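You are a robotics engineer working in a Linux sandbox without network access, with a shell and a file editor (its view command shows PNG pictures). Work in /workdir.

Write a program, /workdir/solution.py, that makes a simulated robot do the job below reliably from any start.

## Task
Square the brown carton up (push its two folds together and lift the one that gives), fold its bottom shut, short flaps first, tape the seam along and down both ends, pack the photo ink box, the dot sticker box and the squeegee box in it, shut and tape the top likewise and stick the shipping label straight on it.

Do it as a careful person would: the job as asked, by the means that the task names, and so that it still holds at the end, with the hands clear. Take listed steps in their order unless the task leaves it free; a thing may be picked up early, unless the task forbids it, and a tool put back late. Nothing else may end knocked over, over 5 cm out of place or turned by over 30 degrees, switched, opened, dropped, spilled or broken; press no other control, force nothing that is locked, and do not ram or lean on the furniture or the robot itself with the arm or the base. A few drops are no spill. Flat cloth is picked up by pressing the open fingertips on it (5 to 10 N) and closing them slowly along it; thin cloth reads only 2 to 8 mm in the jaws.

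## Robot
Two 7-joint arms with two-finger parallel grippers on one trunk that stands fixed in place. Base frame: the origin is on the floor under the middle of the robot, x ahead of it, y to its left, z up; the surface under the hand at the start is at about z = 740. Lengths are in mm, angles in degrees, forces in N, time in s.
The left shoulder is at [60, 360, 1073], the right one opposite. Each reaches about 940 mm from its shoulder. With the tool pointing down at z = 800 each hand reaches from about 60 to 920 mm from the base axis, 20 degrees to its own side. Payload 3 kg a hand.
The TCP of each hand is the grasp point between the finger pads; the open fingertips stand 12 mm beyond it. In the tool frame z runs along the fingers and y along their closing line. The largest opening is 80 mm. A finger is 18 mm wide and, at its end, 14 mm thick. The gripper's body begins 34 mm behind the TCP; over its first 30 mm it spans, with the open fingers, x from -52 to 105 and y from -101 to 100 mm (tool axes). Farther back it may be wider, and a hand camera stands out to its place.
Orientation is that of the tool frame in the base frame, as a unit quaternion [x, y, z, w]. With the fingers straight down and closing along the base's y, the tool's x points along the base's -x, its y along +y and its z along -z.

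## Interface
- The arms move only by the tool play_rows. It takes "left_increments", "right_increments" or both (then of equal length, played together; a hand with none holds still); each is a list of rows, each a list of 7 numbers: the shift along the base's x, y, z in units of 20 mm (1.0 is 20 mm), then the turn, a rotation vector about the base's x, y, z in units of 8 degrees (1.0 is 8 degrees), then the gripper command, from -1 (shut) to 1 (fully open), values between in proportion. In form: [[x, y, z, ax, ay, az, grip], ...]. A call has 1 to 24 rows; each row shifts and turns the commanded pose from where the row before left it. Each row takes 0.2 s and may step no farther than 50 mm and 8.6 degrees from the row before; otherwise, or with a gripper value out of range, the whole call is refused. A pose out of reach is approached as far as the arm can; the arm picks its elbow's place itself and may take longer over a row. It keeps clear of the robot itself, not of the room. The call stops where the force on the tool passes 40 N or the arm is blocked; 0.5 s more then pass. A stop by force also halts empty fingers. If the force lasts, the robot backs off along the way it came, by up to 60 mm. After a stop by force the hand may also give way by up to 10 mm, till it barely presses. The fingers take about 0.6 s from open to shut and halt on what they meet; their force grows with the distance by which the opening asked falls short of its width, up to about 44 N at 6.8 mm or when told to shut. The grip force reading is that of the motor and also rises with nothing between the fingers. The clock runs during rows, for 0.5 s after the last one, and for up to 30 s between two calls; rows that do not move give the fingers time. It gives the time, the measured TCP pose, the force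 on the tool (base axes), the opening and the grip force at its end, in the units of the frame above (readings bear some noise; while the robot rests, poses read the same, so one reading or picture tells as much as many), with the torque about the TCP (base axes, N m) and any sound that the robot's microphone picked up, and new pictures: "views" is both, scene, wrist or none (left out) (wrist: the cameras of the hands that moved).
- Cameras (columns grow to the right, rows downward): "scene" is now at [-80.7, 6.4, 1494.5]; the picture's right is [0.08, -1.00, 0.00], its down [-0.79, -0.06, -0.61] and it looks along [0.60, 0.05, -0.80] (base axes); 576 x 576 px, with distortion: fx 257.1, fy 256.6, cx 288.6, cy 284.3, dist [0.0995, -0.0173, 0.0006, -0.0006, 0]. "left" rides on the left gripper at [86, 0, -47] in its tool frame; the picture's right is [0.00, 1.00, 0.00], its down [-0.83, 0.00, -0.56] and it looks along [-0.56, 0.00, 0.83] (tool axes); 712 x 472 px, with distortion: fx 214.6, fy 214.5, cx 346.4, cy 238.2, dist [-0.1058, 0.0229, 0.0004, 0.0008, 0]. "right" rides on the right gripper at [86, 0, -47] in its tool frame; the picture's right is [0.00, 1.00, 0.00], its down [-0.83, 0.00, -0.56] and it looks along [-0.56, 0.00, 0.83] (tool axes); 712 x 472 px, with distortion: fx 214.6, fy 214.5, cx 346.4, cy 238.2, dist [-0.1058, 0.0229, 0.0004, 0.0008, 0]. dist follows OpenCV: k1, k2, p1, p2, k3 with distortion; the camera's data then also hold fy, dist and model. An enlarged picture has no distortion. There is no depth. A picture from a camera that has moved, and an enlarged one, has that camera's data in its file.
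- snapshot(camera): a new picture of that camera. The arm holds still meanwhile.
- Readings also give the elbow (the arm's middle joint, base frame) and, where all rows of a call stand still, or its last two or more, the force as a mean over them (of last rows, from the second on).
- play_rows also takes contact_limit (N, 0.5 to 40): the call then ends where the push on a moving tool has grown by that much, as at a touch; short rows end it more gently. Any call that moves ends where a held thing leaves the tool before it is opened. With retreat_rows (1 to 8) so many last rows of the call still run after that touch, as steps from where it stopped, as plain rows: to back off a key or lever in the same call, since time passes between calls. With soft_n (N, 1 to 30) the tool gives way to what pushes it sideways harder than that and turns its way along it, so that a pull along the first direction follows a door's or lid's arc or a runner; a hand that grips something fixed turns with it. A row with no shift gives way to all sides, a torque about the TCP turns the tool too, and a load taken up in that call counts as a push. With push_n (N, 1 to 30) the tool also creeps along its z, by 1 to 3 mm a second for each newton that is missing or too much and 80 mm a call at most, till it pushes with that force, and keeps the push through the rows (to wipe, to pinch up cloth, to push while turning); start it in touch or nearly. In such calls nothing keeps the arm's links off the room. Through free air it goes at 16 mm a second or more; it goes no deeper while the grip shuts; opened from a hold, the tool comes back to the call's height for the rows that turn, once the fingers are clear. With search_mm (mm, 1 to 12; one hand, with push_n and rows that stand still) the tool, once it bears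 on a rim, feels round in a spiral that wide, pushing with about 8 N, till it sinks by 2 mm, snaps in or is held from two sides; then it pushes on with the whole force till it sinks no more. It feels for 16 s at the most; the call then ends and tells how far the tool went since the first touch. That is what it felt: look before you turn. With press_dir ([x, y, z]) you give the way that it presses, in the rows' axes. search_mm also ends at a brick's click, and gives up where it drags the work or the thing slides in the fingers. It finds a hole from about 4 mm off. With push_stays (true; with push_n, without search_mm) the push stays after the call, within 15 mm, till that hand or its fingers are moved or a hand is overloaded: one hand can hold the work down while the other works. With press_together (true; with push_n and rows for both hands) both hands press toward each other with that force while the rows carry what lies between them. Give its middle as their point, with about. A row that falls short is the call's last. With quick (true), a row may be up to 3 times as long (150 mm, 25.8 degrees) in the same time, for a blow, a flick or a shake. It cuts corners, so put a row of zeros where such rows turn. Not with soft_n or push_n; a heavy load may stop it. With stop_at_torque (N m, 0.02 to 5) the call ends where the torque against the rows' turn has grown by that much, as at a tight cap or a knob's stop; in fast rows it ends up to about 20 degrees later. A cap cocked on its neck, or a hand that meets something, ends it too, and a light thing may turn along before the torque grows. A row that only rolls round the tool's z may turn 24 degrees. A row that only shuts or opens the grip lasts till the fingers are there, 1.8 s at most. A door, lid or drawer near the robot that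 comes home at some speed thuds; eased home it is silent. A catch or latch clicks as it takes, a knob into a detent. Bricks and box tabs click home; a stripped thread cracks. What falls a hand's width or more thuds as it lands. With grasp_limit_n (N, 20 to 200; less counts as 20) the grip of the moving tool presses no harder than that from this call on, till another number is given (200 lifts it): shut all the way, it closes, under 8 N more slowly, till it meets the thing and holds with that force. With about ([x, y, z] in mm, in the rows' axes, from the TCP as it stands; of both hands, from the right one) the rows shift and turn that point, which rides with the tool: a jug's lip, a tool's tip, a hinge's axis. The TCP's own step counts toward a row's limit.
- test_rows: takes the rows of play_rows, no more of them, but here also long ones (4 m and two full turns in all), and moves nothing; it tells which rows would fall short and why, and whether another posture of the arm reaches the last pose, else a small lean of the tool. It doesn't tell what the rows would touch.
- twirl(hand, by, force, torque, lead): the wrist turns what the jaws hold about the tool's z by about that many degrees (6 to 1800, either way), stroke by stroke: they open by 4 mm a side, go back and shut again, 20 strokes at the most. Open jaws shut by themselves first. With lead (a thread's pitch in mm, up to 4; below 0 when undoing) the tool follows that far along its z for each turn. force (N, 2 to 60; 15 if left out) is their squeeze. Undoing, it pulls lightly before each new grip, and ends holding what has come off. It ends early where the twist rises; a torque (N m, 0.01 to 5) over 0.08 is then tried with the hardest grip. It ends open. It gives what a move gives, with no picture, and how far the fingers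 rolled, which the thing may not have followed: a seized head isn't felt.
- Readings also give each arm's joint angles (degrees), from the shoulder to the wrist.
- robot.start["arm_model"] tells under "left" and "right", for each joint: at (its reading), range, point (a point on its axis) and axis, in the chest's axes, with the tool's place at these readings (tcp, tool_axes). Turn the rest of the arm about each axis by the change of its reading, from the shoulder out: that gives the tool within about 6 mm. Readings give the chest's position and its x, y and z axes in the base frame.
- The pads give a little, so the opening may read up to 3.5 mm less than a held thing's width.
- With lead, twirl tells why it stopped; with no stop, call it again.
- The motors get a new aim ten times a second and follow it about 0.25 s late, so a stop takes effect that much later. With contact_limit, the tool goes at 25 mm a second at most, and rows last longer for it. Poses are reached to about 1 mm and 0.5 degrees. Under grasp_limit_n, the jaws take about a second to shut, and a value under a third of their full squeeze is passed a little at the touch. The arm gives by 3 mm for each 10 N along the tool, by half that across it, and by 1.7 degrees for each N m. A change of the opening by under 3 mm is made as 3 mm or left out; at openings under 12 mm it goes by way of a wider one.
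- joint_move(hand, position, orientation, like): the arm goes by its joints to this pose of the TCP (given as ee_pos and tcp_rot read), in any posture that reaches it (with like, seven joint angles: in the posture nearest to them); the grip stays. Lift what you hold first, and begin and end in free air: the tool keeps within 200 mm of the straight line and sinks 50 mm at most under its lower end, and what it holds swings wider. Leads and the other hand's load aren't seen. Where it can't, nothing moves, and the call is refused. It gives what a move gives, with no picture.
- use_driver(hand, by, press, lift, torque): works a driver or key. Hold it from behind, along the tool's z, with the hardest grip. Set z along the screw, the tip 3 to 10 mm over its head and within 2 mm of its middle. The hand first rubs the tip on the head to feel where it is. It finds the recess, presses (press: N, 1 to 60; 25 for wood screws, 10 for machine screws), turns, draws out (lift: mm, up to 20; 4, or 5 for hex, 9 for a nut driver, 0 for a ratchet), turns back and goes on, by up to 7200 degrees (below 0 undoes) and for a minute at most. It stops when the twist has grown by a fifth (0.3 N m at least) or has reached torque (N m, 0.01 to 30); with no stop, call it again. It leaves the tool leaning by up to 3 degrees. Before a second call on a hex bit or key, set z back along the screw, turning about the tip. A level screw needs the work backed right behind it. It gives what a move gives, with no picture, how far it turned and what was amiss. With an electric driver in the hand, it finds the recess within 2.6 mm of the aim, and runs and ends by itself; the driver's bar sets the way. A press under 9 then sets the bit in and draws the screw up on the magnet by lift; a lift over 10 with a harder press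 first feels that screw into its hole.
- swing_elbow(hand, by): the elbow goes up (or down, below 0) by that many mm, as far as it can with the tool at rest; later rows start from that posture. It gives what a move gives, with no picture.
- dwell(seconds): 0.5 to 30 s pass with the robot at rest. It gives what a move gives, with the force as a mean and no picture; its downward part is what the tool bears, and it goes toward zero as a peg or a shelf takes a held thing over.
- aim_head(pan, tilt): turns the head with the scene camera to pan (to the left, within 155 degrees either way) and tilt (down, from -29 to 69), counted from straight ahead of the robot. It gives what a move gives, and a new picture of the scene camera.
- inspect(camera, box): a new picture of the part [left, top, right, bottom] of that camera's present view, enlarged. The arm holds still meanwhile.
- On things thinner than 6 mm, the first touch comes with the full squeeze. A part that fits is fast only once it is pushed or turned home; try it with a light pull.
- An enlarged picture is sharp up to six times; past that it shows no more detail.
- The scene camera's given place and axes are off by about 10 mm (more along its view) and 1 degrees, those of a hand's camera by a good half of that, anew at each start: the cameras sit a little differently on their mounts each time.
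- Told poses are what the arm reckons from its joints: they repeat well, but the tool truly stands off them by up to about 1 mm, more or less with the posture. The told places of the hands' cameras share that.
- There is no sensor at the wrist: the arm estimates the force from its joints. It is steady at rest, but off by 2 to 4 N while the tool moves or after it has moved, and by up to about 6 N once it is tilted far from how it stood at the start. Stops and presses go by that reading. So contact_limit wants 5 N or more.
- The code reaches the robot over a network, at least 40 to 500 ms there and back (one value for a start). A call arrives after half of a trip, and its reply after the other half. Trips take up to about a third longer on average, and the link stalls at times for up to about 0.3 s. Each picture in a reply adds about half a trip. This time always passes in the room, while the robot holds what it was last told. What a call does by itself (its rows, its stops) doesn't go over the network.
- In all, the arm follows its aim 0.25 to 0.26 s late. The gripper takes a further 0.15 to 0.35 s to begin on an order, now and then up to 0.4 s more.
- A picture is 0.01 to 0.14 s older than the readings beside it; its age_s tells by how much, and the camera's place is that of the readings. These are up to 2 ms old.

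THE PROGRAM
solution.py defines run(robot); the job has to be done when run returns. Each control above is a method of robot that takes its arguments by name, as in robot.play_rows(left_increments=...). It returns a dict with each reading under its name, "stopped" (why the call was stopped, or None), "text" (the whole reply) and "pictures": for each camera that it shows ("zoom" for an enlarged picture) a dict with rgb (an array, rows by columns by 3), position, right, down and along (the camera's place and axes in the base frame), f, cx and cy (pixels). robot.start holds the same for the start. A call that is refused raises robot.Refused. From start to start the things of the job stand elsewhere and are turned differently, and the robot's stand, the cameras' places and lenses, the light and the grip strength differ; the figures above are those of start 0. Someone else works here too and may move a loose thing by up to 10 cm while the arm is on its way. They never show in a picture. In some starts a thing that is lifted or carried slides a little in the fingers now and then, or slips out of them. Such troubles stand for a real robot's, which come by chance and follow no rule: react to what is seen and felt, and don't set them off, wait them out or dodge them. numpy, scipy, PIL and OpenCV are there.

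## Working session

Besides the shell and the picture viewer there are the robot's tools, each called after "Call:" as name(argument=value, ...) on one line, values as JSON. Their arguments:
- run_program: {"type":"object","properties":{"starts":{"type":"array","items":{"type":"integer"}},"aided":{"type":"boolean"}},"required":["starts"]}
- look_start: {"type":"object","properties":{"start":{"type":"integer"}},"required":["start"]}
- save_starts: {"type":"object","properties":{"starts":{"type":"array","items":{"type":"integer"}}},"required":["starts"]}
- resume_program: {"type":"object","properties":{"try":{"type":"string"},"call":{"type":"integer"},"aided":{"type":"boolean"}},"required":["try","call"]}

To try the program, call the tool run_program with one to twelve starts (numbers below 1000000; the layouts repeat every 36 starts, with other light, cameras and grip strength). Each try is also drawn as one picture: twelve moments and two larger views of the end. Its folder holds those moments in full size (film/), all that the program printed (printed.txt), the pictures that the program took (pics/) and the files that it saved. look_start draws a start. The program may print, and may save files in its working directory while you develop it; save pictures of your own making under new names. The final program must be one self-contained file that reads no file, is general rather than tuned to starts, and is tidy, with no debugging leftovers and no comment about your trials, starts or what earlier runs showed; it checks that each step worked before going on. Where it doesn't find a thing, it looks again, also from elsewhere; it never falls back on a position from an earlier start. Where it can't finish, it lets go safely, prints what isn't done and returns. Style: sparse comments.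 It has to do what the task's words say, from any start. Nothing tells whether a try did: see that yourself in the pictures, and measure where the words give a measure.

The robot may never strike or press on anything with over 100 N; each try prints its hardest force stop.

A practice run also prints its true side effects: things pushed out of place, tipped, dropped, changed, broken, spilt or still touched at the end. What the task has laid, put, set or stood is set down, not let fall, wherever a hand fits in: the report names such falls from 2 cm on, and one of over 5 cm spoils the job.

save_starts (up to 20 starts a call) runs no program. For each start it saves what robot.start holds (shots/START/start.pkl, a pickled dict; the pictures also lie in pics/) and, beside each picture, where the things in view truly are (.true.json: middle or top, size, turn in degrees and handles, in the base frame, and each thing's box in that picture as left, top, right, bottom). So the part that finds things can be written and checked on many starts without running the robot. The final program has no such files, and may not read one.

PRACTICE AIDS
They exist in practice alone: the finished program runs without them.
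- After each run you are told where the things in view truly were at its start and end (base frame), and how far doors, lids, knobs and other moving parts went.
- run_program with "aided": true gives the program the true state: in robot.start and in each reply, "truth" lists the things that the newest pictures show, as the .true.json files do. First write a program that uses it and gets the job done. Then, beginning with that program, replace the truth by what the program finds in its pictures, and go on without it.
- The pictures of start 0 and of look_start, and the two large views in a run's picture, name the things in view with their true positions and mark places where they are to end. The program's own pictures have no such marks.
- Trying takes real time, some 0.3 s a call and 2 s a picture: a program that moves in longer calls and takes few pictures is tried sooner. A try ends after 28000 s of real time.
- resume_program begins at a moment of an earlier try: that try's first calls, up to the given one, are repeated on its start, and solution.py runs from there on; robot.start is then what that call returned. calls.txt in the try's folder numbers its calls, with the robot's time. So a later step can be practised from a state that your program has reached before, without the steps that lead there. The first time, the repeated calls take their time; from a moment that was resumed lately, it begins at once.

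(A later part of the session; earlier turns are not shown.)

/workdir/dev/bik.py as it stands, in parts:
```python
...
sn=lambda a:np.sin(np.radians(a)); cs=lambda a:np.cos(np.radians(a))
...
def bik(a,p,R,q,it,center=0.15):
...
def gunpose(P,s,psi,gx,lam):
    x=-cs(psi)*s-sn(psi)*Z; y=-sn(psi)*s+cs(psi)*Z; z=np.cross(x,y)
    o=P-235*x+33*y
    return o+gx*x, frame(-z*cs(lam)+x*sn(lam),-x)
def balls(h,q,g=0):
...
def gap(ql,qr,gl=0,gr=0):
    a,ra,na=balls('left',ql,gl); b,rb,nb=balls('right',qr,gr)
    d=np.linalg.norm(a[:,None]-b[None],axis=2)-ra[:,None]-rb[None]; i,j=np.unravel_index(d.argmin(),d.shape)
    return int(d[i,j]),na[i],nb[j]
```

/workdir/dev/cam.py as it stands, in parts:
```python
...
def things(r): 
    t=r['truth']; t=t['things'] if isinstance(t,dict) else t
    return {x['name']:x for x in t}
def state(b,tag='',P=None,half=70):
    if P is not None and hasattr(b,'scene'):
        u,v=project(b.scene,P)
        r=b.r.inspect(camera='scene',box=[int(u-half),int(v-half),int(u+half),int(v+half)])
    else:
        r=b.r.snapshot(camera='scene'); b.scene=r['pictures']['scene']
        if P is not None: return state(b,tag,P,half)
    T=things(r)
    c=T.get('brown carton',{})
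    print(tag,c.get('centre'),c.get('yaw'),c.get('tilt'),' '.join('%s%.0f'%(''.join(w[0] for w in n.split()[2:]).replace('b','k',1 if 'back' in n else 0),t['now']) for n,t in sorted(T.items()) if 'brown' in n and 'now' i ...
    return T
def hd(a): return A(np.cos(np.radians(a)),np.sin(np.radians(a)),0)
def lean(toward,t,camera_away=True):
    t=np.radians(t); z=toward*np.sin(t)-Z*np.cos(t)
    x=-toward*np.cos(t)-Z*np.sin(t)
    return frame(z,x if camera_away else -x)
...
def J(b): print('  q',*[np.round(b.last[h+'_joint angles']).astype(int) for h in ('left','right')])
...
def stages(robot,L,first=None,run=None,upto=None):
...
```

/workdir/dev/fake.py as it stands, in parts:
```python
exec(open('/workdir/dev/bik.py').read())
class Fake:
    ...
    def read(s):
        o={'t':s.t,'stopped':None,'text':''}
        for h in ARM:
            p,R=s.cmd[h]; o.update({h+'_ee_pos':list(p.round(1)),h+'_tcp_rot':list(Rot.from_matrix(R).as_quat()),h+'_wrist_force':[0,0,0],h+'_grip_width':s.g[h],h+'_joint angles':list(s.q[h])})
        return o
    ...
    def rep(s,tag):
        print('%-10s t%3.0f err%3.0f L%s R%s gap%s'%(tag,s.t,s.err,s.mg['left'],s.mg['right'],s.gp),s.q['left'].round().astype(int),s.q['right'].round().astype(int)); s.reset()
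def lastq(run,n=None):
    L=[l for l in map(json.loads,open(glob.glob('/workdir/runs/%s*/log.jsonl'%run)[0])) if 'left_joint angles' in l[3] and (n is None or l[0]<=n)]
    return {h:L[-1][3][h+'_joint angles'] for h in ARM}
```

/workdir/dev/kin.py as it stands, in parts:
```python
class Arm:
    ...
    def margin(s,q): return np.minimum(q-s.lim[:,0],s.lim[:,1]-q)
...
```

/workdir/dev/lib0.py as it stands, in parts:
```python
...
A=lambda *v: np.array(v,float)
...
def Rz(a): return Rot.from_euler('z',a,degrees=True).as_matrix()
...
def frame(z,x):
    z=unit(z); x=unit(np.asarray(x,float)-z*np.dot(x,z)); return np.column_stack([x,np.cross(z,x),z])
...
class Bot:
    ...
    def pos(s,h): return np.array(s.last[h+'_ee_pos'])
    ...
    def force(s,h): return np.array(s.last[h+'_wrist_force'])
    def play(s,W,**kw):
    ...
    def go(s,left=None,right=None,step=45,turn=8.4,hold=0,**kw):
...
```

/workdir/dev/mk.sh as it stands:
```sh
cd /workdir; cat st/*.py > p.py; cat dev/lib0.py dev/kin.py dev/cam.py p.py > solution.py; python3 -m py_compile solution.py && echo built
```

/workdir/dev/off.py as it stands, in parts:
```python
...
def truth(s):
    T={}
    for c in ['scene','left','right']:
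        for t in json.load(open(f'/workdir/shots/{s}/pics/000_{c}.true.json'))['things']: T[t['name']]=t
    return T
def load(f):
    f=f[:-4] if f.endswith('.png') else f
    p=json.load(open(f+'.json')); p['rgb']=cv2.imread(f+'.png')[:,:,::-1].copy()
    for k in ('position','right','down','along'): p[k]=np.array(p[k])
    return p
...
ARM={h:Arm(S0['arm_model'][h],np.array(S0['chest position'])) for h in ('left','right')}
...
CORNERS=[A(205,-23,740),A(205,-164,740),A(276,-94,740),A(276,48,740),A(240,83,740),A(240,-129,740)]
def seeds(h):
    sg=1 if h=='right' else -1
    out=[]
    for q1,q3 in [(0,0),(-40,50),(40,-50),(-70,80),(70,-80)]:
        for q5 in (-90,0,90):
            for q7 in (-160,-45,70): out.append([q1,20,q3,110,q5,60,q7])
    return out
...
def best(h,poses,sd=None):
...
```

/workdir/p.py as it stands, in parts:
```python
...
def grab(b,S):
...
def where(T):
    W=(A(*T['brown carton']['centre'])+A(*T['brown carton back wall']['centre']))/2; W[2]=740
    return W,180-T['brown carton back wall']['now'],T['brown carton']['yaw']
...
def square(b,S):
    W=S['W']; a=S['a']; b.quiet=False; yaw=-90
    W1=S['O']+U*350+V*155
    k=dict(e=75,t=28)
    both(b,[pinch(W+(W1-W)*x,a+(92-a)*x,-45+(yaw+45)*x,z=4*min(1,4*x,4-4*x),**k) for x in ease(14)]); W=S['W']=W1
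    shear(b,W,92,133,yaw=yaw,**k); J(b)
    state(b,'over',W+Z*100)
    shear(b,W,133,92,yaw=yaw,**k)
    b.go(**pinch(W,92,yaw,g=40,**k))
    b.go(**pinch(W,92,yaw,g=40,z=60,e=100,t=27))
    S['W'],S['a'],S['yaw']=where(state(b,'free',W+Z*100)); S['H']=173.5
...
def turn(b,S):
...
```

```bash
cd /workdir
cat > /tmp/s1.py <<'E'
exec(open('/workdir/dev/bik.py').read())
def sols(h,path,sd=None):
    a=ARM[h]; q=np.array(sd if sd is not None else seeds(h),float); m=len(q)
    pp=lambda i:(np.repeat([path[i][0]],m,0),np.repeat([path[i][1]],m,0))
    p,R=pp(0); q,err,P=bik(a,p,R,q,40); Q=[q]
    mg=np.minimum(q-a.lim[:,0],a.lim[:,1]-q).min(1); el=P[:,3,2]
    for i in range(1,len(path)):
        p1,R1=pp(i); rv=Rot.from_matrix(R1@R.transpose(0,2,1)).as_rotvec()
        n=int(max(np.linalg.norm(p1-p,axis=1).max()/70,np.linalg.norm(rv,axis=1).max()/0.3))+1
        for k in range(1,n+1):
            q,e,P=bik(a,p+(p1-p)*k/n,Rot.from_rotvec(rv*k/n).as_matrix()@R,q,7)
            err=np.maximum(err,e); mg=np.minimum(mg,np.minimum(q-a.lim[:,0],a.lim[:,1]-q).min(1)); el=np.minimum(el,P[:,3,2])
        p,R=p1,R1; Q.append(q)
    Q=np.array(Q); ok=np.where(err<6)[0]
    sc=np.minimum(mg,25)+np.minimum(el-1150,0)*0.1+el*0.005
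    return [(mg[j],el[j],Q[:,j]) for j in sorted(ok,key=lambda j:-sc[j])]
K=[(-135,-46,105),(-112,-3,98),(-112,9,78),(-40,10,75),(60,9,50),(120,0,30),(119,-55,30),(124,-55,62)]
if __name__=='__main__':
  for H in (180,):
    for (u,v) in ((330,170),(330,230)):
      for ty in (105,120,135,150):
        for lam in (30,):
            o=[]
            for C in CORNERS:
                W=C+U*u+V*v; t=hd(ty); c=np.cross(t,Z)
                r=sols('right',[gunpose(W+t*a+Z*(H+z),t,psi,35,lam) for a,z,psi in K])
                l=sols('left',[(W+t*50+c*55+Z*(H+15),lean(-c,25))])
                if not r or not l: o.append('%s%s'%('R' if not r else '','L' if not l else '')); continue
                g=min(gap(l[0][2][0],q,80,22) for q in r[0][2][3:])
                o.append('r%d/%d l%d/%d g%d'%(r[0][0],r[0][1],l[0][0],l[0][1],g[0]))
            print(H,u,v,ty,lam,' | '.join(o),flush=True)
E
time python3 /tmp/s1.py
```

```text
180 330 170 105 30 r32/1258 l54/1239 g-56 | L | L | r38/1245 l46/1201 g-60 | r33/1235 l59/1262 g-52 | L
180 330 170 120 30 r31/1223 l62/1277 g0 | r18/1104 l39/1160 g-18 | r25/1161 l25/1118 g-29 | r29/1228 l56/1251 g-34 | r23/1283 l66/1293 g-14 | r21/1136 l34/1143 g-27
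180 330 170 135 30 r14/1101 l68/1305 g14 | r5/1067 l51/1228 g10 | r8/1075 l48/1211 g5 | r16/1110 l64/1286 g20 | r25/1151 l71/1318 g19 | r7/1072 l50/1222 g10
180 330 170 150 30 r3/1066 l66/1326 g10 | R | R | r3/1067 l70/1311 g12 | r8/1076 l62/1338 g14 | R
180 330 230 105 30 r38/1249 l50/1221 g-54 | L | L | r36/1202 l31/1142 g-90 | r32/1187 l53/1237 g-50 | L
180 330 230 120 30 r31/1230 l59/1264 g-28 | r22/1140 l32/1137 g-30 | L | r34/1213 l51/1223 g-51 | r31/1248 l61/1274 g-32 | r24/1147 l27/1124 g-35
180 330 230 135 30 r16/1109 l66/1295 g18 | r7/1073 l50/1221 g10 | r9/1077 l44/1189 g-7 | r18/1103 l59/1266 g11 | r24/1143 l68/1303 g16 | r8/1076 l48/1209 g3
180 330 230 150 30 r3/1067 l70/1318 g11 | R | R | r5/1047 l66/1296 g14 | r6/1074 l68/1326 g16 | R
real	0m8.994s
user	0m8.275s
sys	0m0.116s
```

```bash
cd /workdir; cat > /tmp/s2.py <<'E'
exec(open('/tmp/s1.py').read().split("if __name__")[0])
K=[(-135,-46,105),(-112,-3,98),(-112,9,78),(-40,10,75),(60,9,50),(120,0,36),(119,-55,36),(124,-55,62)]
H=180
for (u,v) in ((330,170),):
  for ty in (120,127,135):
    for lam in (0,15,30,45,60):
        o=[]
        for C in CORNERS[:5]:
            W=C+U*u+V*v; t=hd(ty); c=np.cross(t,Z)
            r=sols('right',[gunpose(W+t*a+Z*(H+z),t,psi,35,lam) for a,z,psi in K])
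            l=sols('left',[(W+t*50+c*55+Z*(H+15),lean(-c,25))])
            if not r or not l: o.append('%s%s'%('R' if not r else '','L' if not l else '')); continue
            g=min(gap(l[0][2][0],q,80,22) for q in r[0][2][3:])
            m=np.array([ARM['right'].margin(q) for q in r[0][2]]).min(0)
            o.append('r%d(%d)/%d g%d %s-%s'%(r[0][0],m.argmin()+1,r[0][1],*g))
            if ty==135 and lam==30 and C is CORNERS[1]: print(r[0][2].round(),l[0][2].round())
        print(H,u,v,ty,lam,' | '.join(o),flush=True)
E
time python3 /tmp/s2.py
```

```text
180 330 170 120 0 R | R | R | R | R
180 330 170 120 15 r17(2)/1118 g22 l6-finger | r9(5)/1147 g8 l5b-cam | r5(5)/1156 g-39 l5b-cam | r17(5)/1117 g0 l5-cam | r14(2)/1096 g11 l5-cam
180 330 170 120 30 r31(6)/1223 g11 l4-l6 | r21(2)/1126 g-18 l5b-cam | r25(7)/1161 g-30 l5-cam | r29(6)/1228 g-19 l4-l6 | r23(6)/1283 g-15 l4-l6
180 330 170 120 45 r27(7)/1262 g-9 l4-l6 | r17(2)/1127 g-32 l5b-cam | r25(7)/1170 g-30 l4-l7 | r37(7)/1240 g-37 l4-l6 | r42(7)/1274 g-26 l4-l6
180 330 170 120 60 r31(7)/1242 g-23 l4-l6 | r21(2)/1152 g-21 l4-l7 | r25(7)/1186 g-62 l4-l7 | r32(7)/1246 g-66 l5-l6 | r36(7)/1272 g-42 l5-l6
180 330 170 127 0 R | R | R | R | R
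180 330 170 127 15 r15(5)/1162 g19 l6-finger | r1(6)/1120 g10 l6-finger | r3(6)/1133 g8 l5b-cam | r15(5)/1157 g21 l5-cam | r16(5)/1151 g23 l6-finger
180 330 170 127 30 r26(2)/1163 g19 l6-finger | r13(2)/1082 g3 l5b-cam | r14(2)/1089 g-16 l5b-cam | r30(2)/1176 g2 l5-cam | r25(6)/1215 g1 l4-l6
180 330 170 127 45 r28(7)/1189 g10 l6-hand | r12(2)/1104 g-18 l5b-cam | r14(2)/1110 g-26 l5b-cam | r30(7)/1191 g-14 l4-l6 | r35(7)/1223 g-3 l4-l6
180 330 170 127 60 r27(7)/1202 g-3 l6-hand | r14(2)/1117 g-23 l5b-cam | r15(2)/1122 g-26 l4-l7 | r27(7)/1204 g-32 l4-l6 | r31(7)/1231 g-36 l4-l6
180 330 170 135 0 R | R | R | R | R
180 330 170 135 15 r7(5)/1141 g14 l6-finger | R | R | r6(6)/1150 g20 l6-finger | r9(5)/1167 g22 l6-finger
[[-69.  25.  58. 114.  57.  43.  86.]
 [-78.   7.  67. 121.  70.  48.  79.]
 [-74. -26.  61. 134.  98.  57.  59.]
 [-58. -40.  53. 146. 105.  57.  60.]
 [-23. -63.  62. 162. 132.  29.  49.]
 [-13. -81.  87. 162. 141.  17.  63.]
 [-14. -89. 101. 162. 150.  21.  69.]
 [-20. -58.  65. 164. 136.  30.  55.]] [[  39.   47.    6.   70.   23.   66. -102.]]
180 330 170 135 30 r18(2)/1110 g14 l6-finger | r8(2)/1061 g10 l6-finger | r10(2)/1068 g5 l5b-cam | r19(2)/1120 g20 l6-finger | r25(2)/1151 g19 l6-hand
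180 330 170 135 45 r16(2)/1122 g15 l6-finger | r15(4)/1200 g3 l5b-cam | r20(1)/1182 g-15 l5b-cam | r19(2)/1131 g9 l6-hand | r26(7)/1174 g6 l6-hand
180 330 170 135 60 r20(2)/1144 g3 l6-hand | r11(2)/1108 g-13 l5b-cam | r12(2)/1111 g-18 l5b-cam | r20(2)/1141 g-4 l6-hand | r25(7)/1187 g-9 l4-l6
real	0m12.303s
user	0m12.424s
sys	0m0.052s
```

```bash
cd /workdir; cat >> dev/bik.py <<'E'
def sols(h,path,sd=None,center=0.15):
    a=ARM[h]; q=np.array(sd if sd is not None else seeds(h),float); m=len(q)
    pp=lambda i:(np.repeat([path[i][0]],m,0),np.repeat([path[i][1]],m,0))
    p,R=pp(0); q,err,P=bik(a,p,R,q,40,center); Q=[q]
    mg=np.minimum(q-a.lim[:,0],a.lim[:,1]-q).min(1); el=P[:,3,2]
    for i in range(1,len(path)):
        p1,R1=pp(i); rv=Rot.from_matrix(R1@R.transpose(0,2,1)).as_rotvec()
        n=int(max(np.linalg.norm(p1-p,axis=1).max()/70,np.linalg.norm(rv,axis=1).max()/0.3))+1
        for k in range(1,n+1):
            q,e,P=bik(a,p+(p1-p)*k/n,Rot.from_rotvec(rv*k/n).as_matrix()@R,q,7,center)
            err=np.maximum(err,e); mg=np.minimum(mg,np.minimum(q-a.lim[:,0],a.lim[:,1]-q).min(1)); el=np.minimum(el,P[:,3,2])
        p,R=p1,R1; Q.append(q)
    Q=np.array(Q); ok=np.where(err<6)[0]
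    sc=np.minimum(mg,25)+np.minimum(el-1150,0)*0.1+el*0.005
    return [(mg[j],el[j],Q[:,j]) for j in sorted(ok,key=lambda j:-sc[j])]
GB=np.array([(x,0,18) for x in (-50,-25,0,25,50)]+[(127+30*cs(a),25+30*sn(a),32) for a in range(0,360,45)]+[(x,-15,32) for x in (90,130,170,200,225)])
def gunballs(P,s,psi):
    x=-cs(psi)*s-sn(psi)*Z; y=-sn(psi)*s+cs(psi)*Z
    return P+(GB[:,:1]-235)*x+(GB[:,1:2]+33)*y,GB[:,2]
E
cat > /tmp/s3.py <<'E'
exec(open('/workdir/dev/bik.py').read())
K=[(-135,-46,105),(-112,-3,98),(-112,9,78),(-40,10,75),(10,9,60),(60,9,50),(100,9,40),(120,0,32),(119,-55,32),(124,-55,62)]
H=180
sd=[[q1,40,q3,80,q5,60,q7] for q1,q3 in [(-20,0),(0,30),(25,55),(50,80),(-40,-30)] for q5 in (-60,40) for q7 in (-150,-40,70)]
for (u,v) in ((320,170),):
  for ty in (105,120,135):
    for lam in (30,):
      t=hd(ty); c=np.cross(t,Z); RB=[]
      for C in CORNERS[:5]:
        W=C+U*u+V*v
        r=sols('right',[gunpose(W+t*a+Z*(H+z),t,psi,35,lam) for a,z,psi in K])
        B=[balls('right',q,22) for q in r[0][2][3:]]; G=[gunballs(W+t*a+Z*(H+z),t,psi) for a,z,psi in K[3:]]
        RB.append((np.vstack([b[0] for b in B]),np.hstack([b[1] for b in B]),np.vstack([b[0] for b in G]),np.hstack([b[1] for b in G]),r[0][0]))
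      print(ty,lam,[int(x[4]) for x in RB])
      for a,cc in ((60,58),(0,58)):
       for phi in (-20,0,25,50):
        for tl in (30,50):
         for cam in (True,False):
          o=[]
          for C,rb in zip(CORNERS,RB):
            W=C+U*u+V*v; best=None
            for mg,el,Q in sols('left',[(W+t*a+c*cc+Z*(H+15),lean(Rz(phi)@-c,tl,cam))],sd,0.0):
                if mg<12 or el<1080: continue
                P,rr,nm=balls('left',Q[0],0)
                g1=(np.linalg.norm(P[:,None]-rb[0][None],axis=2)-rr[:,None]-rb[1]).min()
                d=(np.linalg.norm(P[:,None]-rb[2][None],axis=2)-rr[:,None]-rb[3]).min(1); d=np.where([n=='finger' for n in nm],99,d); g2=d.min()
                s=min(g1-30,g2)
                if best is None or s>best[0]: best=(s,g1,g2,mg,el)
            o.append('--' if best is None else '%d,%d m%d e%d'%best[1:])
          if o.count('--')<2: print('  a',a,'phi',phi,'tl',tl,int(cam),' | '.join(o),flush=True)
E
time python3 /tmp/s3.py
```

```text
105 30 [31, 24, 34, 36, 32]
  a 60 phi 25 tl 30 1 -1,-6 m12 e1092 | -12,-17 m14 e1096 | -44,-45 m25 e1113 | -16,-25 m49 e1228 | -6,-25 m54 e1258
  a 60 phi 25 tl 30 0 -2,-34 m28 e1184 | -11,-34 m29 e1147 | -42,-44 m25 e1115 | -14,-34 m49 e1229 | -6,-34 m49 e1256
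  a 60 phi 25 tl 50 1 37,11 m19 e1113 | 18,11 m17 e1091 | -- | -19,-20 m16 e1097 | 3,2 m16 e1104
  a 60 phi 25 tl 50 0 34,0 m22 e1127 | 17,0 m17 e1094 | -- | -23,-18 m30 e1149 | -2,0 m21 e1124
  a 60 phi 50 tl 30 1 -25,-40 m65 e1298 | -27,-55 m44 e1207 | -26,-45 m14 e1098 | -25,-41 m57 e1268 | -25,-41 m62 e1292
  a 60 phi 50 tl 30 0 -26,-39 m34 e1297 | -27,-38 m33 e1237 | -27,-37 m32 e1219 | -26,-43 m36 e1271 | -27,-48 m41 e1304
  a 60 phi 50 tl 50 1 5,-27 m65 e1292 | 5,-27 m46 e1213 | -10,-27 m20 e1112 | -6,-27 m44 e1218 | 2,-27 m63 e1290
  a 60 phi 50 tl 50 0 3,-27 m56 e1289 | 2,-27 m40 e1223 | -10,-27 m18 e1115 | -6,-27 m57 e1262 | 3,-27 m59 e1290
  a 0 phi 50 tl 30 1 -29,-59 m55 e1257 | -39,-33 m27 e1131 | -46,-44 m22 e1105 | -29,-59 m46 e1220 | -29,-59 m51 e1250
  a 0 phi 50 tl 30 0 -29,-59 m24 e1257 | -43,-59 m24 e1164 | -49,-46 m12 e1109 | -30,-59 m26 e1224 | -29,-59 m25 e1253
  a 0 phi 50 tl 50 1 -8,-26 m12 e1080 | -9,-26 m18 e1100 | -41,-41 m16 e1086 | -32,-26 m49 e1223 | -16,-26 m56 e1261
  a 0 phi 50 tl 50 0 -8,-26 m14 e1138 | -12,-26 m15 e1116 | -44,-44 m17 e1089 | -33,-26 m48 e1225 | -15,-26 m50 e1258
120 30 [31, 21, 24, 29, 25]
  a 60 phi 0 tl 30 1 34,10 m21 e1132 | 35,10 m14 e1097 | 8,4 m13 e1097 | 27,10 m18 e1116 | 30,10 m17 e1118
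  a 60 phi 0 tl 30 0 20,-34 m55 e1267 | 24,-34 m38 e1173 | 3,-34 m27 e1126 | 7,-34 m48 e1230 | 0,-34 m61 e1283
  a 60 phi 0 tl 50 1 81,35 m44 e1210 | 62,35 m14 e1080 | -- | 41,35 m12 e1086 | 57,35 m42 e1204
  a 60 phi 0 tl 50 0 56,-1 m48 e1222 | 35,-1 m25 e1099 | -- | 37,-1 m21 e1115 | 47,-1 m46 e1220
  a 60 phi 25 tl 30 1 24,-3 m13 e1098 | 24,-3 m15 e1102 | 17,-3 m14 e1097 | 16,-3 m12 e1092 | 12,-3 m23 e1145
  a 60 phi 25 tl 30 0 0,-34 m47 e1308 | 0,-34 m25 e1226 | -4,-34 m32 e1211 | -1,-34 m43 e1273 | 5,-34 m17 e1190
  a 60 phi 25 tl 50 1 51,11 m56 e1266 | 57,11 m22 e1121 | 54,11 m29 e1147 | 52,11 m34 e1179 | 48,11 m54 e1260
  a 60 phi 25 tl 50 0 52,0 m54 e1276 | 40,0 m52 e1231 | 54,0 m28 e1142 | 51,0 m36 e1187 | 32,0 m63 e1288
  a 60 phi 50 tl 30 1 -9,-37 m19 e1124 | -5,-37 m21 e1124 | -20,-37 m18 e1112 | -23,-50 m47 e1241 | -22,-37 m15 e1103
  a 60 phi 50 tl 30 0 -25,-41 m35 e1329 | -28,-37 m32 e1255 | -28,-37 m32 e1260 | -26,-40 m34 e1310 | -26,-40 m34 e1331
  a 60 phi 50 tl 50 1 9,-27 m62 e1324 | 6,-27 m57 e1264 | 4,-27 m50 e1237 | 10,-27 m66 e1300 | 10,-27 m58 e1317
  a 60 phi 50 tl 50 0 9,-27 m61 e1324 | 5,-27 m37 e1259 | 6,-27 m38 e1246 | 7,-27 m41 e1268 | 8,-27 m45 e1290
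  a 0 phi 25 tl 30 1 15,-3 m14 e1100 | 11,-3 m14 e1093 | -24,-24 m20 e1089 | 8,-3 m13 e1095 | 10,-3 m12 e1093
  a 0 phi 25 tl 30 0 4,-32 m19 e1211 | 2,-32 m22 e1150 | -23,-32 m20 e1089 | 2,-32 m21 e1163 | 4,-32 m19 e1183
  a 0 phi 25 tl 50 1 51,11 m50 e1233 | 52,11 m32 e1139 | -2,0 m21 e1080 | 46,11 m26 e1136 | 51,11 m37 e1192
  a 0 phi 25 tl 50 0 36,0 m53 e1247 | 54,0 m17 e1092 | -9,-5 m22 e1080 | 48,0 m20 e1115 | 38,0 m47 e1225
  a 0 phi 50 tl 30 1 -13,-33 m19 e1121 | -14,-33 m18 e1108 | -26,-33 m16 e1101 | -26,-33 m16 e1106 | -21,-33 m16 e1108
  a 0 phi 50 tl 30 0 -29,-59 m24 e1295 | -31,-48 m13 e1218 | -30,-59 m24 e1201 | -29,-59 m24 e1271 | -29,-59 m24 e1299
  a 0 phi 50 tl 50 1 9,-26 m65 e1293 | 4,-26 m16 e1092 | -1,-26 m13 e1083 | -1,-26 m52 e1249 | 8,-26 m63 e1293
  a 0 phi 50 tl 50 0 8,-26 m51 e1291 | -2,-26 m37 e1224 | -6,-26 m33 e1203 | -1,-26 m37 e1243 | 7,-26 m49 e1289
135 30 [17, 6, 9, 19, 27]
  a 60 phi -20 tl 30 1 60,6 m20 e1130 | 49,6 m33 e1162 | 40,6 m30 e1145 | 38,6 m38 e1197 | 54,6 m16 e1114
  a 60 phi -20 tl 30 0 24,-30 m59 e1277 | 27,-30 m47 e1204 | 22,-30 m41 e1176 | 25,-30 m49 e1235 | 15,-30 m62 e1289
  a 60 phi -20 tl 50 1 66,21 m56 e1248 | 106,21 m17 e1094 | -- | 59,21 m39 e1180 | 55,21 m55 e1251
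  a 60 phi -20 tl 50 0 55,0 m55 e1248 | 55,0 m24 e1111 | -- | 36,0 m45 e1199 | 55,0 m52 e1240
  a 60 phi 0 tl 30 1 40,10 m40 e1216 | 57,10 m21 e1125 | 43,10 m23 e1131 | 42,10 m22 e1138 | 44,10 m23 e1145
  a 60 phi 0 tl 30 0 27,-34 m37 e1276 | 26,-34 m39 e1241 | 24,-34 m46 e1227 | 36,-34 m25 e1171 | 19,-34 m56 e1313
  a 60 phi 0 tl 50 1 94,35 m31 e1171 | 102,35 m21 e1119 | 82,35 m45 e1194 | 88,35 m36 e1185 | 84,35 m48 e1240
  a 60 phi 0 tl 50 0 56,-1 m64 e1289 | 56,-1 m50 e1222 | 43,-1 m44 e1190 | 56,-1 m56 e1252 | 56,-1 m59 e1276
  a 60 phi 25 tl 30 1 36,-3 m31 e1178 | 26,-3 m44 e1219 | 29,-3 m27 e1151 | 32,-3 m14 e1098 | 27,-3 m28 e1167
  a 60 phi 25 tl 30 0 -1,-34 m42 e1333 | -2,-34 m27 e1278 | -3,-34 m34 e1269 | 0,-34 m46 e1317 | 2,-34 m20 e1288
  a 60 phi 25 tl 50 1 51,11 m55 e1274 | 61,11 m33 e1174 | 50,11 m55 e1251 | 51,11 m60 e1282 | 52,11 m48 e1251
  a 60 phi 25 tl 50 0 52,0 m53 e1309 | 51,0 m51 e1275 | 50,0 m43 e1248 | 51,0 m63 e1304 | 57,0 m13 e1144
  a 60 phi 50 tl 30 1 -7,-37 m53 e1276 | 11,-37 m46 e1230 | 14,-37 m24 e1138 | -5,-37 m36 e1198 | 0,-37 m34 e1196
  a 60 phi 50 tl 30 0 29,-37 m19 e1121 | 20,-37 m14 e1205 | 17,-37 m12 e1109 | -26,-43 m37 e1329 | -25,-42 m35 e1354
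  a 60 phi 50 tl 50 1 7,-27 m39 e1221 | 50,-27 m23 e1126 | 27,-27 m20 e1111 | 15,-27 m21 e1122 | 16,-27 m22 e1128
  a 60 phi 50 tl 50 0 9,-27 m53 e1343 | 49,-27 m16 e1143 | 2,-27 m33 e1266 | 9,-27 m58 e1330 | 9,-27 m50 e1351
  a 0 phi 0 tl 30 1 48,9 m25 e1144 | 44,9 m20 e1108 | 26,8 m15 e1084 | 43,9 m12 e1092 | 42,9 m22 e1137
  a 0 phi 0 tl 30 0 15,-35 m44 e1260 | 20,-35 m37 e1153 | 24,-35 m25 e1107 | 5,-35 m54 e1241 | 35,-35 m26 e1171
  a 0 phi 0 tl 50 1 92,34 m31 e1162 | 95,34 m20 e1095 | -- | 86,34 m22 e1119 | 80,34 m45 e1218
  a 0 phi 0 tl 50 0 62,0 m48 e1223 | 56,0 m30 e1112 | -- | 45,0 m40 e1183 | 62,0 m48 e1226
  a 0 phi 25 tl 30 1 30,-3 m29 e1164 | 30,-3 m25 e1135 | 24,-3 m15 e1098 | 24,-3 m14 e1099 | 28,-3 m14 e1099
  a 0 phi 25 tl 30 0 5,-32 m18 e1273 | 3,-32 m20 e1220 | 5,-32 m17 e1194 | 7,-32 m14 e1224 | 0,-32 m26 e1283
  a 0 phi 25 tl 50 1 61,11 m28 e1153 | 51,11 m48 e1216 | 51,11 m45 e1200 | 56,11 m24 e1134 | 55,11 m29 e1163
  a 0 phi 25 tl 50 0 52,0 m57 e1291 | 50,0 m40 e1220 | 50,0 m43 e1202 | 48,0 m55 e1264 | 51,0 m51 e1280
  a 0 phi 50 tl 30 1 3,-33 m41 e1215 | -1,-33 m41 e1198 | 2,-33 m21 e1120 | 0,-33 m20 e1123 | 3,-33 m20 e1127
  a 0 phi 50 tl 30 0 21,-33 m14 e1132 | 23,-33 m16 e1109 | -30,-45 m12 e1239 | -29,-59 m24 e1301 | -29,-59 m24 e1327
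  a 0 phi 50 tl 50 1 10,-26 m65 e1314 | 43,-26 m17 e1094 | 9,-26 m25 e1132 | 6,-26 m61 e1285 | 12,-26 m61 e1326
  a 0 phi 50 tl 50 0 8,-26 m51 e1310 | 1,-26 m40 e1252 | 2,-26 m40 e1247 | 7,-26 m49 e1296 | 8,-26 m51 e1312
real	0m30.534s
user	0m28.629s
sys	0m1.932s
```

```bash
cd /workdir; cat dev/tc.json | head -c 600; echo; cat > /tmp/s4.py <<'E'
exec(open('/workdir/dev/off.py').read())
tc=json.load(open('/workdir/dev/tc.json'))
print(type(tc), list(tc.items())[:2] if isinstance(tc,dict) else tc[:2])
E
python3 /tmp/s4.py; cat tab.py | head -40
```

```text
{"0": [195.10050506338834, -28.65685424949238, 740.0], "1": [217.72792206135784, -161.5929291125633, 740.0], "2": [216.31370849898474, -163.0071426749364, 740.0], "3": [248.84062043356596, 87.30865786510141, 740.0], "4": [270.05382386916233, -52.698484809834994, 740.0], "5": [233.2842712474619, -89.46803743153546, 740.0], "6": [254.49747468305833, -62.597979746446654, 740.0], "7": [217.72792206135787, -25.82842712474619, 740.0], "8": [248.84062043356593, -90.88225099390856, 740.0], "9": [383.19090885900994, 46.29646455628166, 740.0], "10": [271.46803743153544, 8.112698372208087, 740.0], "11": 
<class 'dict'> [('0', [195.10050506338834, -28.65685424949238, 740.0]), ('1', [217.72792206135784, -161.5929291125633, 740.0])]
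import json,glob,pickle,os
for s in sorted(int(x) for x in os.listdir('shots')):
    T={}
    for c in ['scene','left','right']:
        for t in json.load(open(f'shots/{s}/pics/000_{c}.true.json'))['things']: T[t['name']]=t
    d=pickle.load(open(f'shots/{s}/start.pkl','rb'))
    def f(n):
        t=T.get(n)
        if not t: return '-'
        return '%4d %4d y%4d'%(t['centre'][0],t['centre'][1],t['yaw'])
    print(s, ' | '.join(f(n) for n in ['brown carton','label feeder','photo ink box','dot sticker box','squeegee box','carton leaflet']), f('red tape gun'), [n for n in T if 'carton' not in n and 'box' not in n and 'label' not in n])
```

```bash
cd /workdir; cat > /tmp/s4.py <<'E'
exec(open('/workdir/dev/off.py').read())
tc=json.load(open('/workdir/dev/tc.json'))
for s in range(36):
    T=truth(s); g=T.get('red tape gun'); l=T.get('carton leaflet')
    O=A(*g['handles'][0])-A(622,-399,29) if g else A(*l['centre'])-A(710,124,133)
    def uv(p): d=A(*p)-O; return d@U,d@V
    def f(n):
        t=T.get(n)
        if not t: return '-'
        a=hd(t['yaw']); b=hd(t['yaw']+90); u,v=uv(t['centre']); e=abs(a@U)*t['size'][0]/2+abs(b@U)*t['size'][1]/2
        return '%3d %3d y%4d u<%3d'%(u,v,(t['yaw']+45+90)%180-90,u+e)
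    print(s,O[:2].round(),'G' if g else 'L',np.round(uv(l['centre'])) if l else '',' | '.join(f(n) for n in ['brown carton','label feeder','photo ink box','dot sticker box','squeegee box']))
print(T['carton leaflet'],T['label feeder'],T['shipping label'])
E
python3 /tmp/s4.py
```

```text
0 [205. -22.] L [414. 590.] 309 195 y   0 u<414 | 119 391 y   0 u<179 | 102  82 y -15 u<158 | 161 235 y  17 u<197 | 243 379 y  -8 u<291
1 [ 205. -164.] L [414. 590.] 309 195 y   0 u<414 | 118 391 y   0 u<178 | 119  79 y -89 u<141 |  82 243 y -55 u<122 | 305 417 y -41 u<357
2 [ 198. -141.] L [414. 590.] 323 152 y   8 u<434 | 151 367 y  19 u<227 | 117  94 y -33 u<172 | 125 197 y -69 u<162 | 323 391 y -27 u<375Traceback (most recent call last):
  File "/tmp/s4.py", line 5, in <module>
    O=A(*g['handles'][0])-A(622,-399,29) if g else A(*l['centre'])-A(710,124,133)
                                                      ~^^^^^^^^^^
TypeError: 'NoneType' object is not subscriptable
```

```bash
cd /workdir; cat > /tmp/s4.py <<'E'
exec(open('/workdir/dev/off.py').read())
tc=json.load(open('/workdir/dev/tc.json'))
for s in range(36):
    T=truth(s); g=T.get('red tape gun'); l=T.get('carton leaflet')
    O=A(*g['handles'][0])-A(622,-399,29) if g else A(*l['centre'])-A(710,124,133) if l else A(*tc[str(s)])
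    def uv(p): d=A(*p)-O; return d@U,d@V
    def f(n):
        t=T.get(n)
        if not t: return '-'
        a=hd(t['yaw']); b=hd(t['yaw']+90); u,v=uv(t['centre']); e=abs(a@U)*t['size'][0]/2+abs(b@U)*t['size'][1]/2
        return '%3d %3d y%4d u<%3d'%(u,v,(t['yaw']+45+90)%180-90,u+e)
    print(s,O[:2].round(),'G' if g else 'L' if l else '?',np.round(tc[str(s)][:2]),np.round(uv(l['centre'])) if l else '',' | '.join(f(n) for n in ['brown carton','label feeder','photo ink box','dot sticker box','squeegee box']))
T=truth(1);print(T['carton leaflet'],T['label feeder'],T['shipping label'])
E
python3 /tmp/s4.py
```

```text
0 [205. -22.] L [195. -29.] [414. 590.] 309 195 y   0 u<414 | 119 391 y   0 u<179 | 102  82 y -15 u<158 | 161 235 y  17 u<197 | 243 379 y  -8 u<291
1 [ 205. -164.] L [ 218. -162.] [414. 590.] 309 195 y   0 u<414 | 118 391 y   0 u<178 | 119  79 y -89 u<141 |  82 243 y -55 u<122 | 305 417 y -41 u<357
2 [ 198. -141.] L [ 216. -163.] [414. 590.] 323 152 y   8 u<434 | 151 367 y  19 u<227 | 117  94 y -33 u<172 | 125 197 y -69 u<162 | 323 391 y -27 u<375
3 [249.  87.] ? [249.  87.]  334 187 y -23 u<451 |  97 404 y  15 u<171 | 147 219 y  59 u<192 |  43 274 y  78 u< 76 | 461 388 y  52 u<510
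4 [240. -58.] L [270. -53.] [414. 590.] 297 193 y  -9 u<409 | 119 392 y   0 u<179 |  75  98 y   7 u<130 | 104 271 y  70 u<140 | 318 422 y  -9 u<366
5 [198. -90.] L [233. -89.] [414. 590.] 258 258 y   3 u<365 | 112 432 y   9 u<180 |  82 140 y -80 u<112 |  78 292 y  25 u<116 | 335 434 y  -2 u<381
6 [254. -63.] ? [254. -63.]  270 224 y   1 u<375 |  96 492 y -15 u<170 |  69 181 y -42 u<123 |  78 342 y  37 u<118 | 375 489 y -60 u<421
7 [205. -23.] G [218. -26.] [357. 595.] 255 137 y   5 u<364 | 123 379 y   2 u<185 | 101 124 y  81 u<130 |  86 236 y -66 u<123 | 373 411 y -49 u<423
8 [249. -91.] ? [249. -91.]  321 147 y   3 u<428 |  92 335 y   7 u<158 | 103  53 y  53 u<151 |  48 164 y  66 u< 86 | 295 351 y  31 u<347
9 [383.  46.] ? [383.  46.]  325  61 y  -3 u<432 | 133 261 y   4 u<197 | 139  24 y -30 u<195 | 159 135 y -42 u<200 | 256 305 y -85 u<287
10 [240.  13.] L [271.   8.] [414. 590.] 316 176 y  11 u<429 | 121 446 y   6 u<187 | 114 106 y  42 u<167 | 121 233 y  77 u<155 | 263 382 y  81 u<297
11 [200. -89.] L [ 232. -114.] [414. 590.] 374 129 y  10 u<486 | 176 341 y  -9 u<244 | 183  65 y -34 u<238 | 180 183 y -49 u<220 | 523 371 y -22 u<575
12 [255. -75.] L [293. -72.] [414. 590.] 364 182 y -16 u<479 | 160 371 y  -8 u<228 | 168 110 y -67 u<208 | 127 229 y -24 u<165 | 329 408 y   2 u<375
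13 [226. -77.] ? [226. -77.]  330 160 y  13 u<444 | 107 378 y  13 u<179 |  86  93 y  20 u<142 | 110 245 y -50 u<150 | 263 368 y -87 u<293
14 [276. -23.] G [256. -33.]  319 206 y -18 u<435 |  90 422 y  -5 u<155 | 115 147 y -45 u<167 | 144 275 y -14 u<179 | 426 427 y -16 u<477
15 [205. -23.] G [218. -29.]  304 182 y   6 u<413 | 118 444 y   0 u<178 | 113 113 y  13 u<169 |  91 238 y -54 u<130 | 386 410 y  49 u<436
16 [148.  -7.] L [192.  -9.] [414. 590.] 374 193 y  13 u<488 | 166 368 y -20 u<242 |  89 146 y -82 u<117 | 176 203 y -29 u<215 | 425 415 y  67 u<468
17 [174.  12.] L [216.  -7.] [414. 590.] 368 184 y -21 u<484 | 172 376 y   0 u<232 | 158 117 y -41 u<211 | 200 256 y  -4 u<230 | 456 378 y  45 u<506
18 [257.  31.] ? [257.  31.]  317 173 y -17 u<432 | 112 410 y   5 u<177 | 109  84 y -13 u<165 | 107 202 y -79 u<140 | 421 354 y -70 u<462
19 [183.  48.] L [257.  25.] [414. 590.] 409 174 y  10 u<521 | 193 357 y  -1 u<254 | 188 222 y  78 u<220 | 142 103 y -25 u<180 | 396 406 y -12 u<446
20 [ 294. -122.] ? [ 294. -122.]  319 144 y   2 u<426 | 110 374 y   6 u<176 | 125  90 y  -4 u<179 | 142 248 y   5 u<173 | 340 410 y  59 u<386
21 [291. -74.] ? [291. -74.]  315 137 y  26 u<432 | 108 310 y  -8 u<175 |  91  70 y   9 u<146 |  84 169 y -48 u<124 | 269 395 y   8 u<318
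22 [ 214. -111.] L [195. -82.] [414. 590.] 314 198 y  32 u<430 |  96 355 y  -4 u<160 | 115 135 y   1 u<168 | 107 220 y -10 u<140 | 242 403 y  14 u<292
23 [272. -80.] L [ 287. -106.] [414. 590.] 350 193 y  -3 u<457 | 168 381 y -33 u<251 | 119 108 y -19 u<175 | 175 216 y -37 u<215 | 414 404 y -44 u<465
24 [321. -53.] ? [321. -53.]  312 120 y  24 u<428 | 174 406 y   2 u<236 |  59  97 y  76 u< 92 | 123 226 y -66 u<161 | 331 357 y -23 u<383
25 [305. -68.] ? [305. -68.]  298 119 y  24 u<415 |  94 360 y -12 u<165 | 105  77 y  50 u<155 |  92 178 y  84 u<123 | 321 353 y -13 u<371
26 [ 259. -104.] ? [ 259. -104.]  318 128 y   6 u<428 | 144 365 y  30 u<225 | 126  57 y  -8 u<181 |  93 183 y -67 u<130 | 308 352 y -57 u<355
27 [225. -50.] ? [225. -50.]  333 201 y  -3 u<440 | 127 429 y  -4 u<191 | 131 166 y -17 u<187 | 130 274 y -26 u<168 | 319 415 y -51 u<368
28 [284. -92.] ? [284. -92.]  322 196 y  11 u<434 | 128 383 y  17 u<202 | 101  83 y  -8 u<156 | 112 249 y  73 u<147 | 283 401 y  72 u<322
29 [253. -41.] ? [253. -41.]  330 219 y  -6 u<440 | 106 330 y   2 u<168 | 132  96 y -48 u<183 | 165 203 y -84 u<196 | 247 403 y -51 u<296
30 [ 240. -128.] L [ 223. -125.] [414. 590.] 310 195 y   0 u<415 | 120 391 y   0 u<180 | 145 128 y  -4 u<199 |  46 284 y -75 u< 81 | 343 407 y -12 u<393
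31 [280. -91.] ? [280. -91.]  328 179 y  -8 u<439 | 113 398 y  -7 u<179 |  92  92 y -71 u<129 | 139 267 y  48 u<179 | 412 407 y  64 u<456
32 [219. -97.] L [ 247. -115.] [414. 590.] 393 185 y -18 u<509 | 196 403 y   7 u<263 | 149 154 y -12 u<205 | 193 264 y -23 u<231 | 424 412 y  80 u<459
33 [ 239. -121.] ? [ 239. -121.]  - | 126 387 y   0 u<186 |  66 108 y -87 u< 90 | 167 195 y  -5 u<199 | 399 390 y   5 u<447
34 [ 281. -104.] ? [ 281. -104.]  281 191 y -20 u<397 | 156 402 y   3 u<219 |  68 143 y  77 u<100 | 104 261 y  -8 u<137 | 366 389 y -51 u<415
35 [205.  48.] G [195.  62.]  341 184 y  23 u<457 |  84 422 y   0 u<144 |  92  85 y -45 u<144 | 116 266 y -50 u<156 | 259 381 y  -9 u<308
{'name': 'carton leaflet', 'centre': [915.0, -40.0, 873.0], 'size': [420.0, 193.0, 265.0], 'yaw': -45.0, 'tilt': 0, 'foot_top_z': [740.0, 1005.0], 'box': [423, 289, 1058, 615]} {'name': 'label feeder', 'centre': [566.0, 29.0, 777.0], 'size': [120.0, 118.0, 75.0], 'yaw': -45.0, 'tilt': 0, 'foot_top_z': [740.0, 815.0], 'box': [582, 193, 777, 300]} {'name': 'shipping label', 'centre': [548.0, 11.0, 815.0], 'size': [76.0, 114.0, 0.0], 'yaw': -45.0, 'tilt': 0, 'foot_top_z': [814.0, 816.0], 'box': [641, 210, 741, 285]}
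```

```bash
cd /workdir; mkdir -p old; cp -r st old/st_ctx3; sed -i 's/b.quiet=False; yaw=-90/b.quiet=True; yaw=-60/; s/W1=S\[.O.\]+U\*350+V\*155/W1=S["O"]+U*340+V*165/' st/10_erect.py
cat > st/20_long.py <<'E'
def tip(p,R,g=0):
    return (p-12*R[:,2]+Z*(9*abs(R[2,0])+(g/2+14)*abs(R[2,1])),R,g)
def axes(S,dz=0):
    t=-hd(S['yaw']); c=np.cross(t,Z); o=S['W']+Z*(S['H']+dz)
    return t,c,lambda a,w,z:o+t*a+c*w+Z*z
FOLD=[(-20,59),(-10,59),(0,57),(10,52),(19,43),(26,33),(31,22),(35,11),(37,4),(37,1)]
def long(b,S):
    t,c,P=axes(S,3.5); b.quiet=True
    R0=lean(c,4); RL=S['RL']=lean(Rz(25)@-c,45); RR=lean(c,25)
    b.go(right=tip(P(0,-36,110),R0,80),left=tip(P(70,130,100),RL)); J(b)
    b.go(right=tip(P(0,-36,-19),R0,80),left=tip(P(70,110,58),RL),step=30); b.quiet=False
    b.play({'left':[tip(P(70,75-x,z),RL) for x,z in FOLD]})
    b.go(left=tip(P(70,38,-4),RL),right=tip(P(-5,-36,100),R0,80)); b.quiet=True
    b.go(right=tip(P(-50,-120,90),RR))
    b.go(right=tip(P(-50,-105,58),RR)); b.quiet=False
    b.play({'right':[tip(P(-50,x-75,z),RR) for x,z in FOLD+[(37,-1)]]}); J(b)
    state(b,'near',S['W']+Z*150); b.quiet=True
    b.go(left=tip(P(70,38,35),RL,70))
    b.go(left=tip(P(52,0,35),RL,70)); b.quiet=False
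    b.go(left=tip(P(52,0,-4),RL,70),step=15)
    b.go(right=tip(P(-120,-80,150),RR))
    S['W'],S['a'],S['yaw']=where(state(b,'held',S['W']+Z*150))
E
cat > st/30_gun.py <<'E'
GX,LAM=45,35
def gunpose(P,s,psi):
    x=-cs(psi)*s-sn(psi)*Z; y=-sn(psi)*s+cs(psi)*Z; z=np.cross(x,y)
    return P-(235-GX)*x+33*y-z*4, frame(-z*cs(LAM)+x*sn(LAM),-x),0
def gun(b,S):
    G=S['O']+A(622,-399,25)+hd(50)*GX; R=lean(hd(50),LAM); b.quiet=True
    b.go(right=(G+Z*200-hd(50)*40,R,60))
    b.go(right=(G+Z*40,R,60))
    b.go(right=(G,R,60),step=15); b.quiet=False
    b.go(right=(G,R,0),hold=2); b.quiet=True
    b.go(right=(G+Z*300-hd(50)*100,R,0)); J(b)
    t,c,P=axes(S,7)
    b.go(right=gunpose(P(-190,0,-20),t,110)); J(b)
def park(b,S):
    G=S['O']+A(622,-399,25)+hd(50)*GX; R=lean(hd(50),LAM); b.quiet=True
    b.go(right=(G+Z*300-hd(50)*100,R,0)); J(b)
    b.go(right=(G+Z*40,R,0)); b.quiet=False
    b.go(right=(G+Z*1.5,R,0),step=8)
    b.go(right=(None,None,60),hold=2); b.quiet=True
    b.go(right=(G+Z*220-hd(50)*60,R,60)); print(things(b.r.snapshot(camera='scene')).get('red tape gun'))
E
cat > st/40_tape.py <<'E'
def roller(s,psi,N,T=2):
    # s: length along the tape from the seam's middle; an edge counts as 20
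    k=np.sign(s); e=abs(s)-108.5; nu=k*90*np.clip(e/20,0,1)
    n=A(sn(nu),cs(nu)); p=A(k*min(abs(s),108.5),-max(e-20,0))+12*n
    F=N*n-T*A(n[1],-n[0]); x=A(-cs(psi),-sn(psi)); y=A(-sn(psi),cs(psi))
    r=(235-GX)*y+33*x; M=F@r-3.5*(125-GX)*cs(psi)
    return p-0.25*(F+A(0,-3.5))-4.4e-5*M*r
def tape(b,S):
    t,c,P=axes(S,7); b.quiet=True; RL=S['RL']
    g=lambda a,z,psi:gunpose(P(a,0,z),t,psi)
    def run(*K):
        W=[]
        for k0,k1 in zip(K,K[1:]):
            n=int(max(abs(k1[0]-k0[0])/(3.5 if 108<abs(k0[0]+k1[0])/2<129 else 9),abs(k1[1]-k0[1])/5))+1
            for i in range(n):
                k=A(*k0)+(A(*k1)-k0)*(i+1)/n; W.append(g(*roller(*k),k[1]))
        b.play({'right':W}); print('  ',K[-1],roller(*K[-1]).round(1),b.force('right').round(),b.last['right_torque'],b.last['right_grip_width'],b.force('left').round())
    b.go(right=g(-135,-48,110))
    run((-178,110,-6,0),(-177,110,0,0),(-176,110,4.5,0))
    run((-176,110,4.5),(-128.5,108,4.5))
    run((-128.5,108,4.5),(-118,92,4.5),(-108.5,80,9),(-40,80,11))
    b.go(left=tip(P(55,10,25),RL,70)); b.go(left=tip(P(40,58,20),RL)); b.go(left=tip(P(40,58,-10),RL),step=8); J(b)
    run((-40,80,11),(60,75,11),(108.5,70,10)); state(b,'top',P(0,0,0),50)
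def tape2(b,S):
    t,c,P=axes(S,7); b.quiet=True; RL=S['RL']
    g=lambda a,z,psi:gunpose(P(a,0,z),t,psi)
    def run(*K):
        W=[]
        for k0,k1 in zip(K,K[1:]):
            n=int(max(abs(k1[0]-k0[0])/(3.5 if 108<abs(k0[0]+k1[0])/2<129 else 9),abs(k1[1]-k0[1])/5))+1
            for i in range(n):
                k=A(*k0)+(A(*k1)-k0)*(i+1)/n; W.append(g(*roller(*k),k[1]))
        b.play({'right':W}); print('  ',K[-1],roller(*K[-1]).round(1),b.force('right').round(),b.last['right_torque'],b.last['right_grip_width'],b.force('left').round())
    run((108.5,70,10),(118.5,50,8))
    run((118.5,50,8),(128.5,34,7)); J(b)
    run((128.5,34,7),(186,32,7)); J(b); state(b,'wall',P(60,0,0),50)
    for k in ((119,-58,46),(121,-58,56),(123,-58,64)):
        b.go(right=g(*k),turn=5); print('  ',k,b.force('right').round(),b.last['right_torque'],b.last['right_grip_width'])
    J(b); b.go(right=g(150,-45,60)); b.go(right=g(150,60,75))
    b.go(right=g(-220,70,105)); b.go(left=(b.pos('left')+Z*80+t*100,))
    S['W'],S['a'],S['yaw']=where(state(b,'taped',P(0,0,0),50))
E
cat > st/99_run.py <<'E'
def run(robot):
    stages(robot,[drag,opening,stand,grab,square,short,long,gun,tape,tape2,park],first='grab',run='024_start1')
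E
sh dev/mk.sh; ls runs/024_start1/*.pkl
cat > /tmp/a.py <<'E'
exec(open('/workdir/dev/fake.py').read()); exec(open('/workdir/p.py').read())
state=lambda *a:0; J=lambda b:0; Bot.show=lambda *a:None; zoomat=lambda *a:0; things=lambda r:{}; where=lambda T:(S['W'],90,-60)
r0=Fake.read; Fake.read=lambda s:dict(r0(s),right_torque=None,left_grip_force=None); Fake.snapshot=lambda s,camera:{'pictures':{camera:0}}
S=pickle.load(open('/workdir/runs/024_start1/grab.pkl','rb'))
f=Fake(lastq('024',35)); b=Bot(f)
for st in (square,short,long,gun,tape,tape2,park): st(b,S); f.rep(st.__name__)
E
python3 /tmp/a.py
```

```text
built
runs/024_start1/grab.pkl
runs/024_start1/short.pkl
runs/024_start1/square.pkl
square     t 11 err  0 L(55, 6) R(55, 2) gap(40, 'block', 'hand', 5.2) [ 29  22  30 106 -18  28   9] [ -37   28   40   92    6   79 -120]
short      t 21 err  0 L(33, 7) R(53, 4) gap(38, 'hand', 'hand', 16.8) [ 39  19  13 102  -3  49  82] [-31  12  25 110   3  65 -38]
long       t 45 err  0 L(40, 2) R(15, 4) gap(53, 'finger', 'hand', 40.4) [ 12  57  46  77  10  51 -91] [-25 -18  12 141  32  41 -64]
gun        t 63 err  0 L(41, 2) R(27, 2) gap(170, 'hand', 'finger', 45.4) [ 12  57  46  77  10  51 -91] [-23  16  -3 109  72  56  92]
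   (-176, 110, 4.5, 0) [-113.1  -43. ] [0 0 0] None 0.0 [0 0 0]
   (-128.5, 108, 4.5) [-111.6    5.5] [0 0 0] None 0.0 [0 0 0]
   (-40, 80, 11) [-36.6  10.1] [0 0 0] None 0.0 [0 0 0]
   (108.5, 70, 10) [114.2   9.4] [0 0 0] None 0.0 [0 0 0]
tape       t 80 err  0 L(35, 2) R(27, 4) gap(38, 'l6', 'finger', 79.4) [ 14  63  43  63   8  60 -93] [ -9 -27  47 144 123  -4  59]
   (118.5, 50, 8) [114.4   8.5] [0 0 0] None 0.0 [0 0 0]
   (128.5, 34, 7) [113.5   5.8] [0 0 0] None 0.0 [0 0 0]
   (186, 32, 7) [113.9 -51.7] [0 0 0] None 0.0 [0 0 0]
   (119, -58, 46) [0 0 0] None 0.0
   (121, -58, 56) [0 0 0] None 0.0
   (123, -58, 64) [0 0 0] None 0.0
tape2      t 99 err  1 L(35, 2) R(9, 7) gap(38, 'l6', 'finger', 80.6) [ -5  41  52  94  17  56 -96] [-41  11  17 103  61  56 101]
None
park       t114 err  0 L(57, 2) R(24, 2) gap(308, 'block', 'l4', 111.0) [ -5  41  52  94  17  56 -96] [-44  49  33  72  11  53 -79]
```

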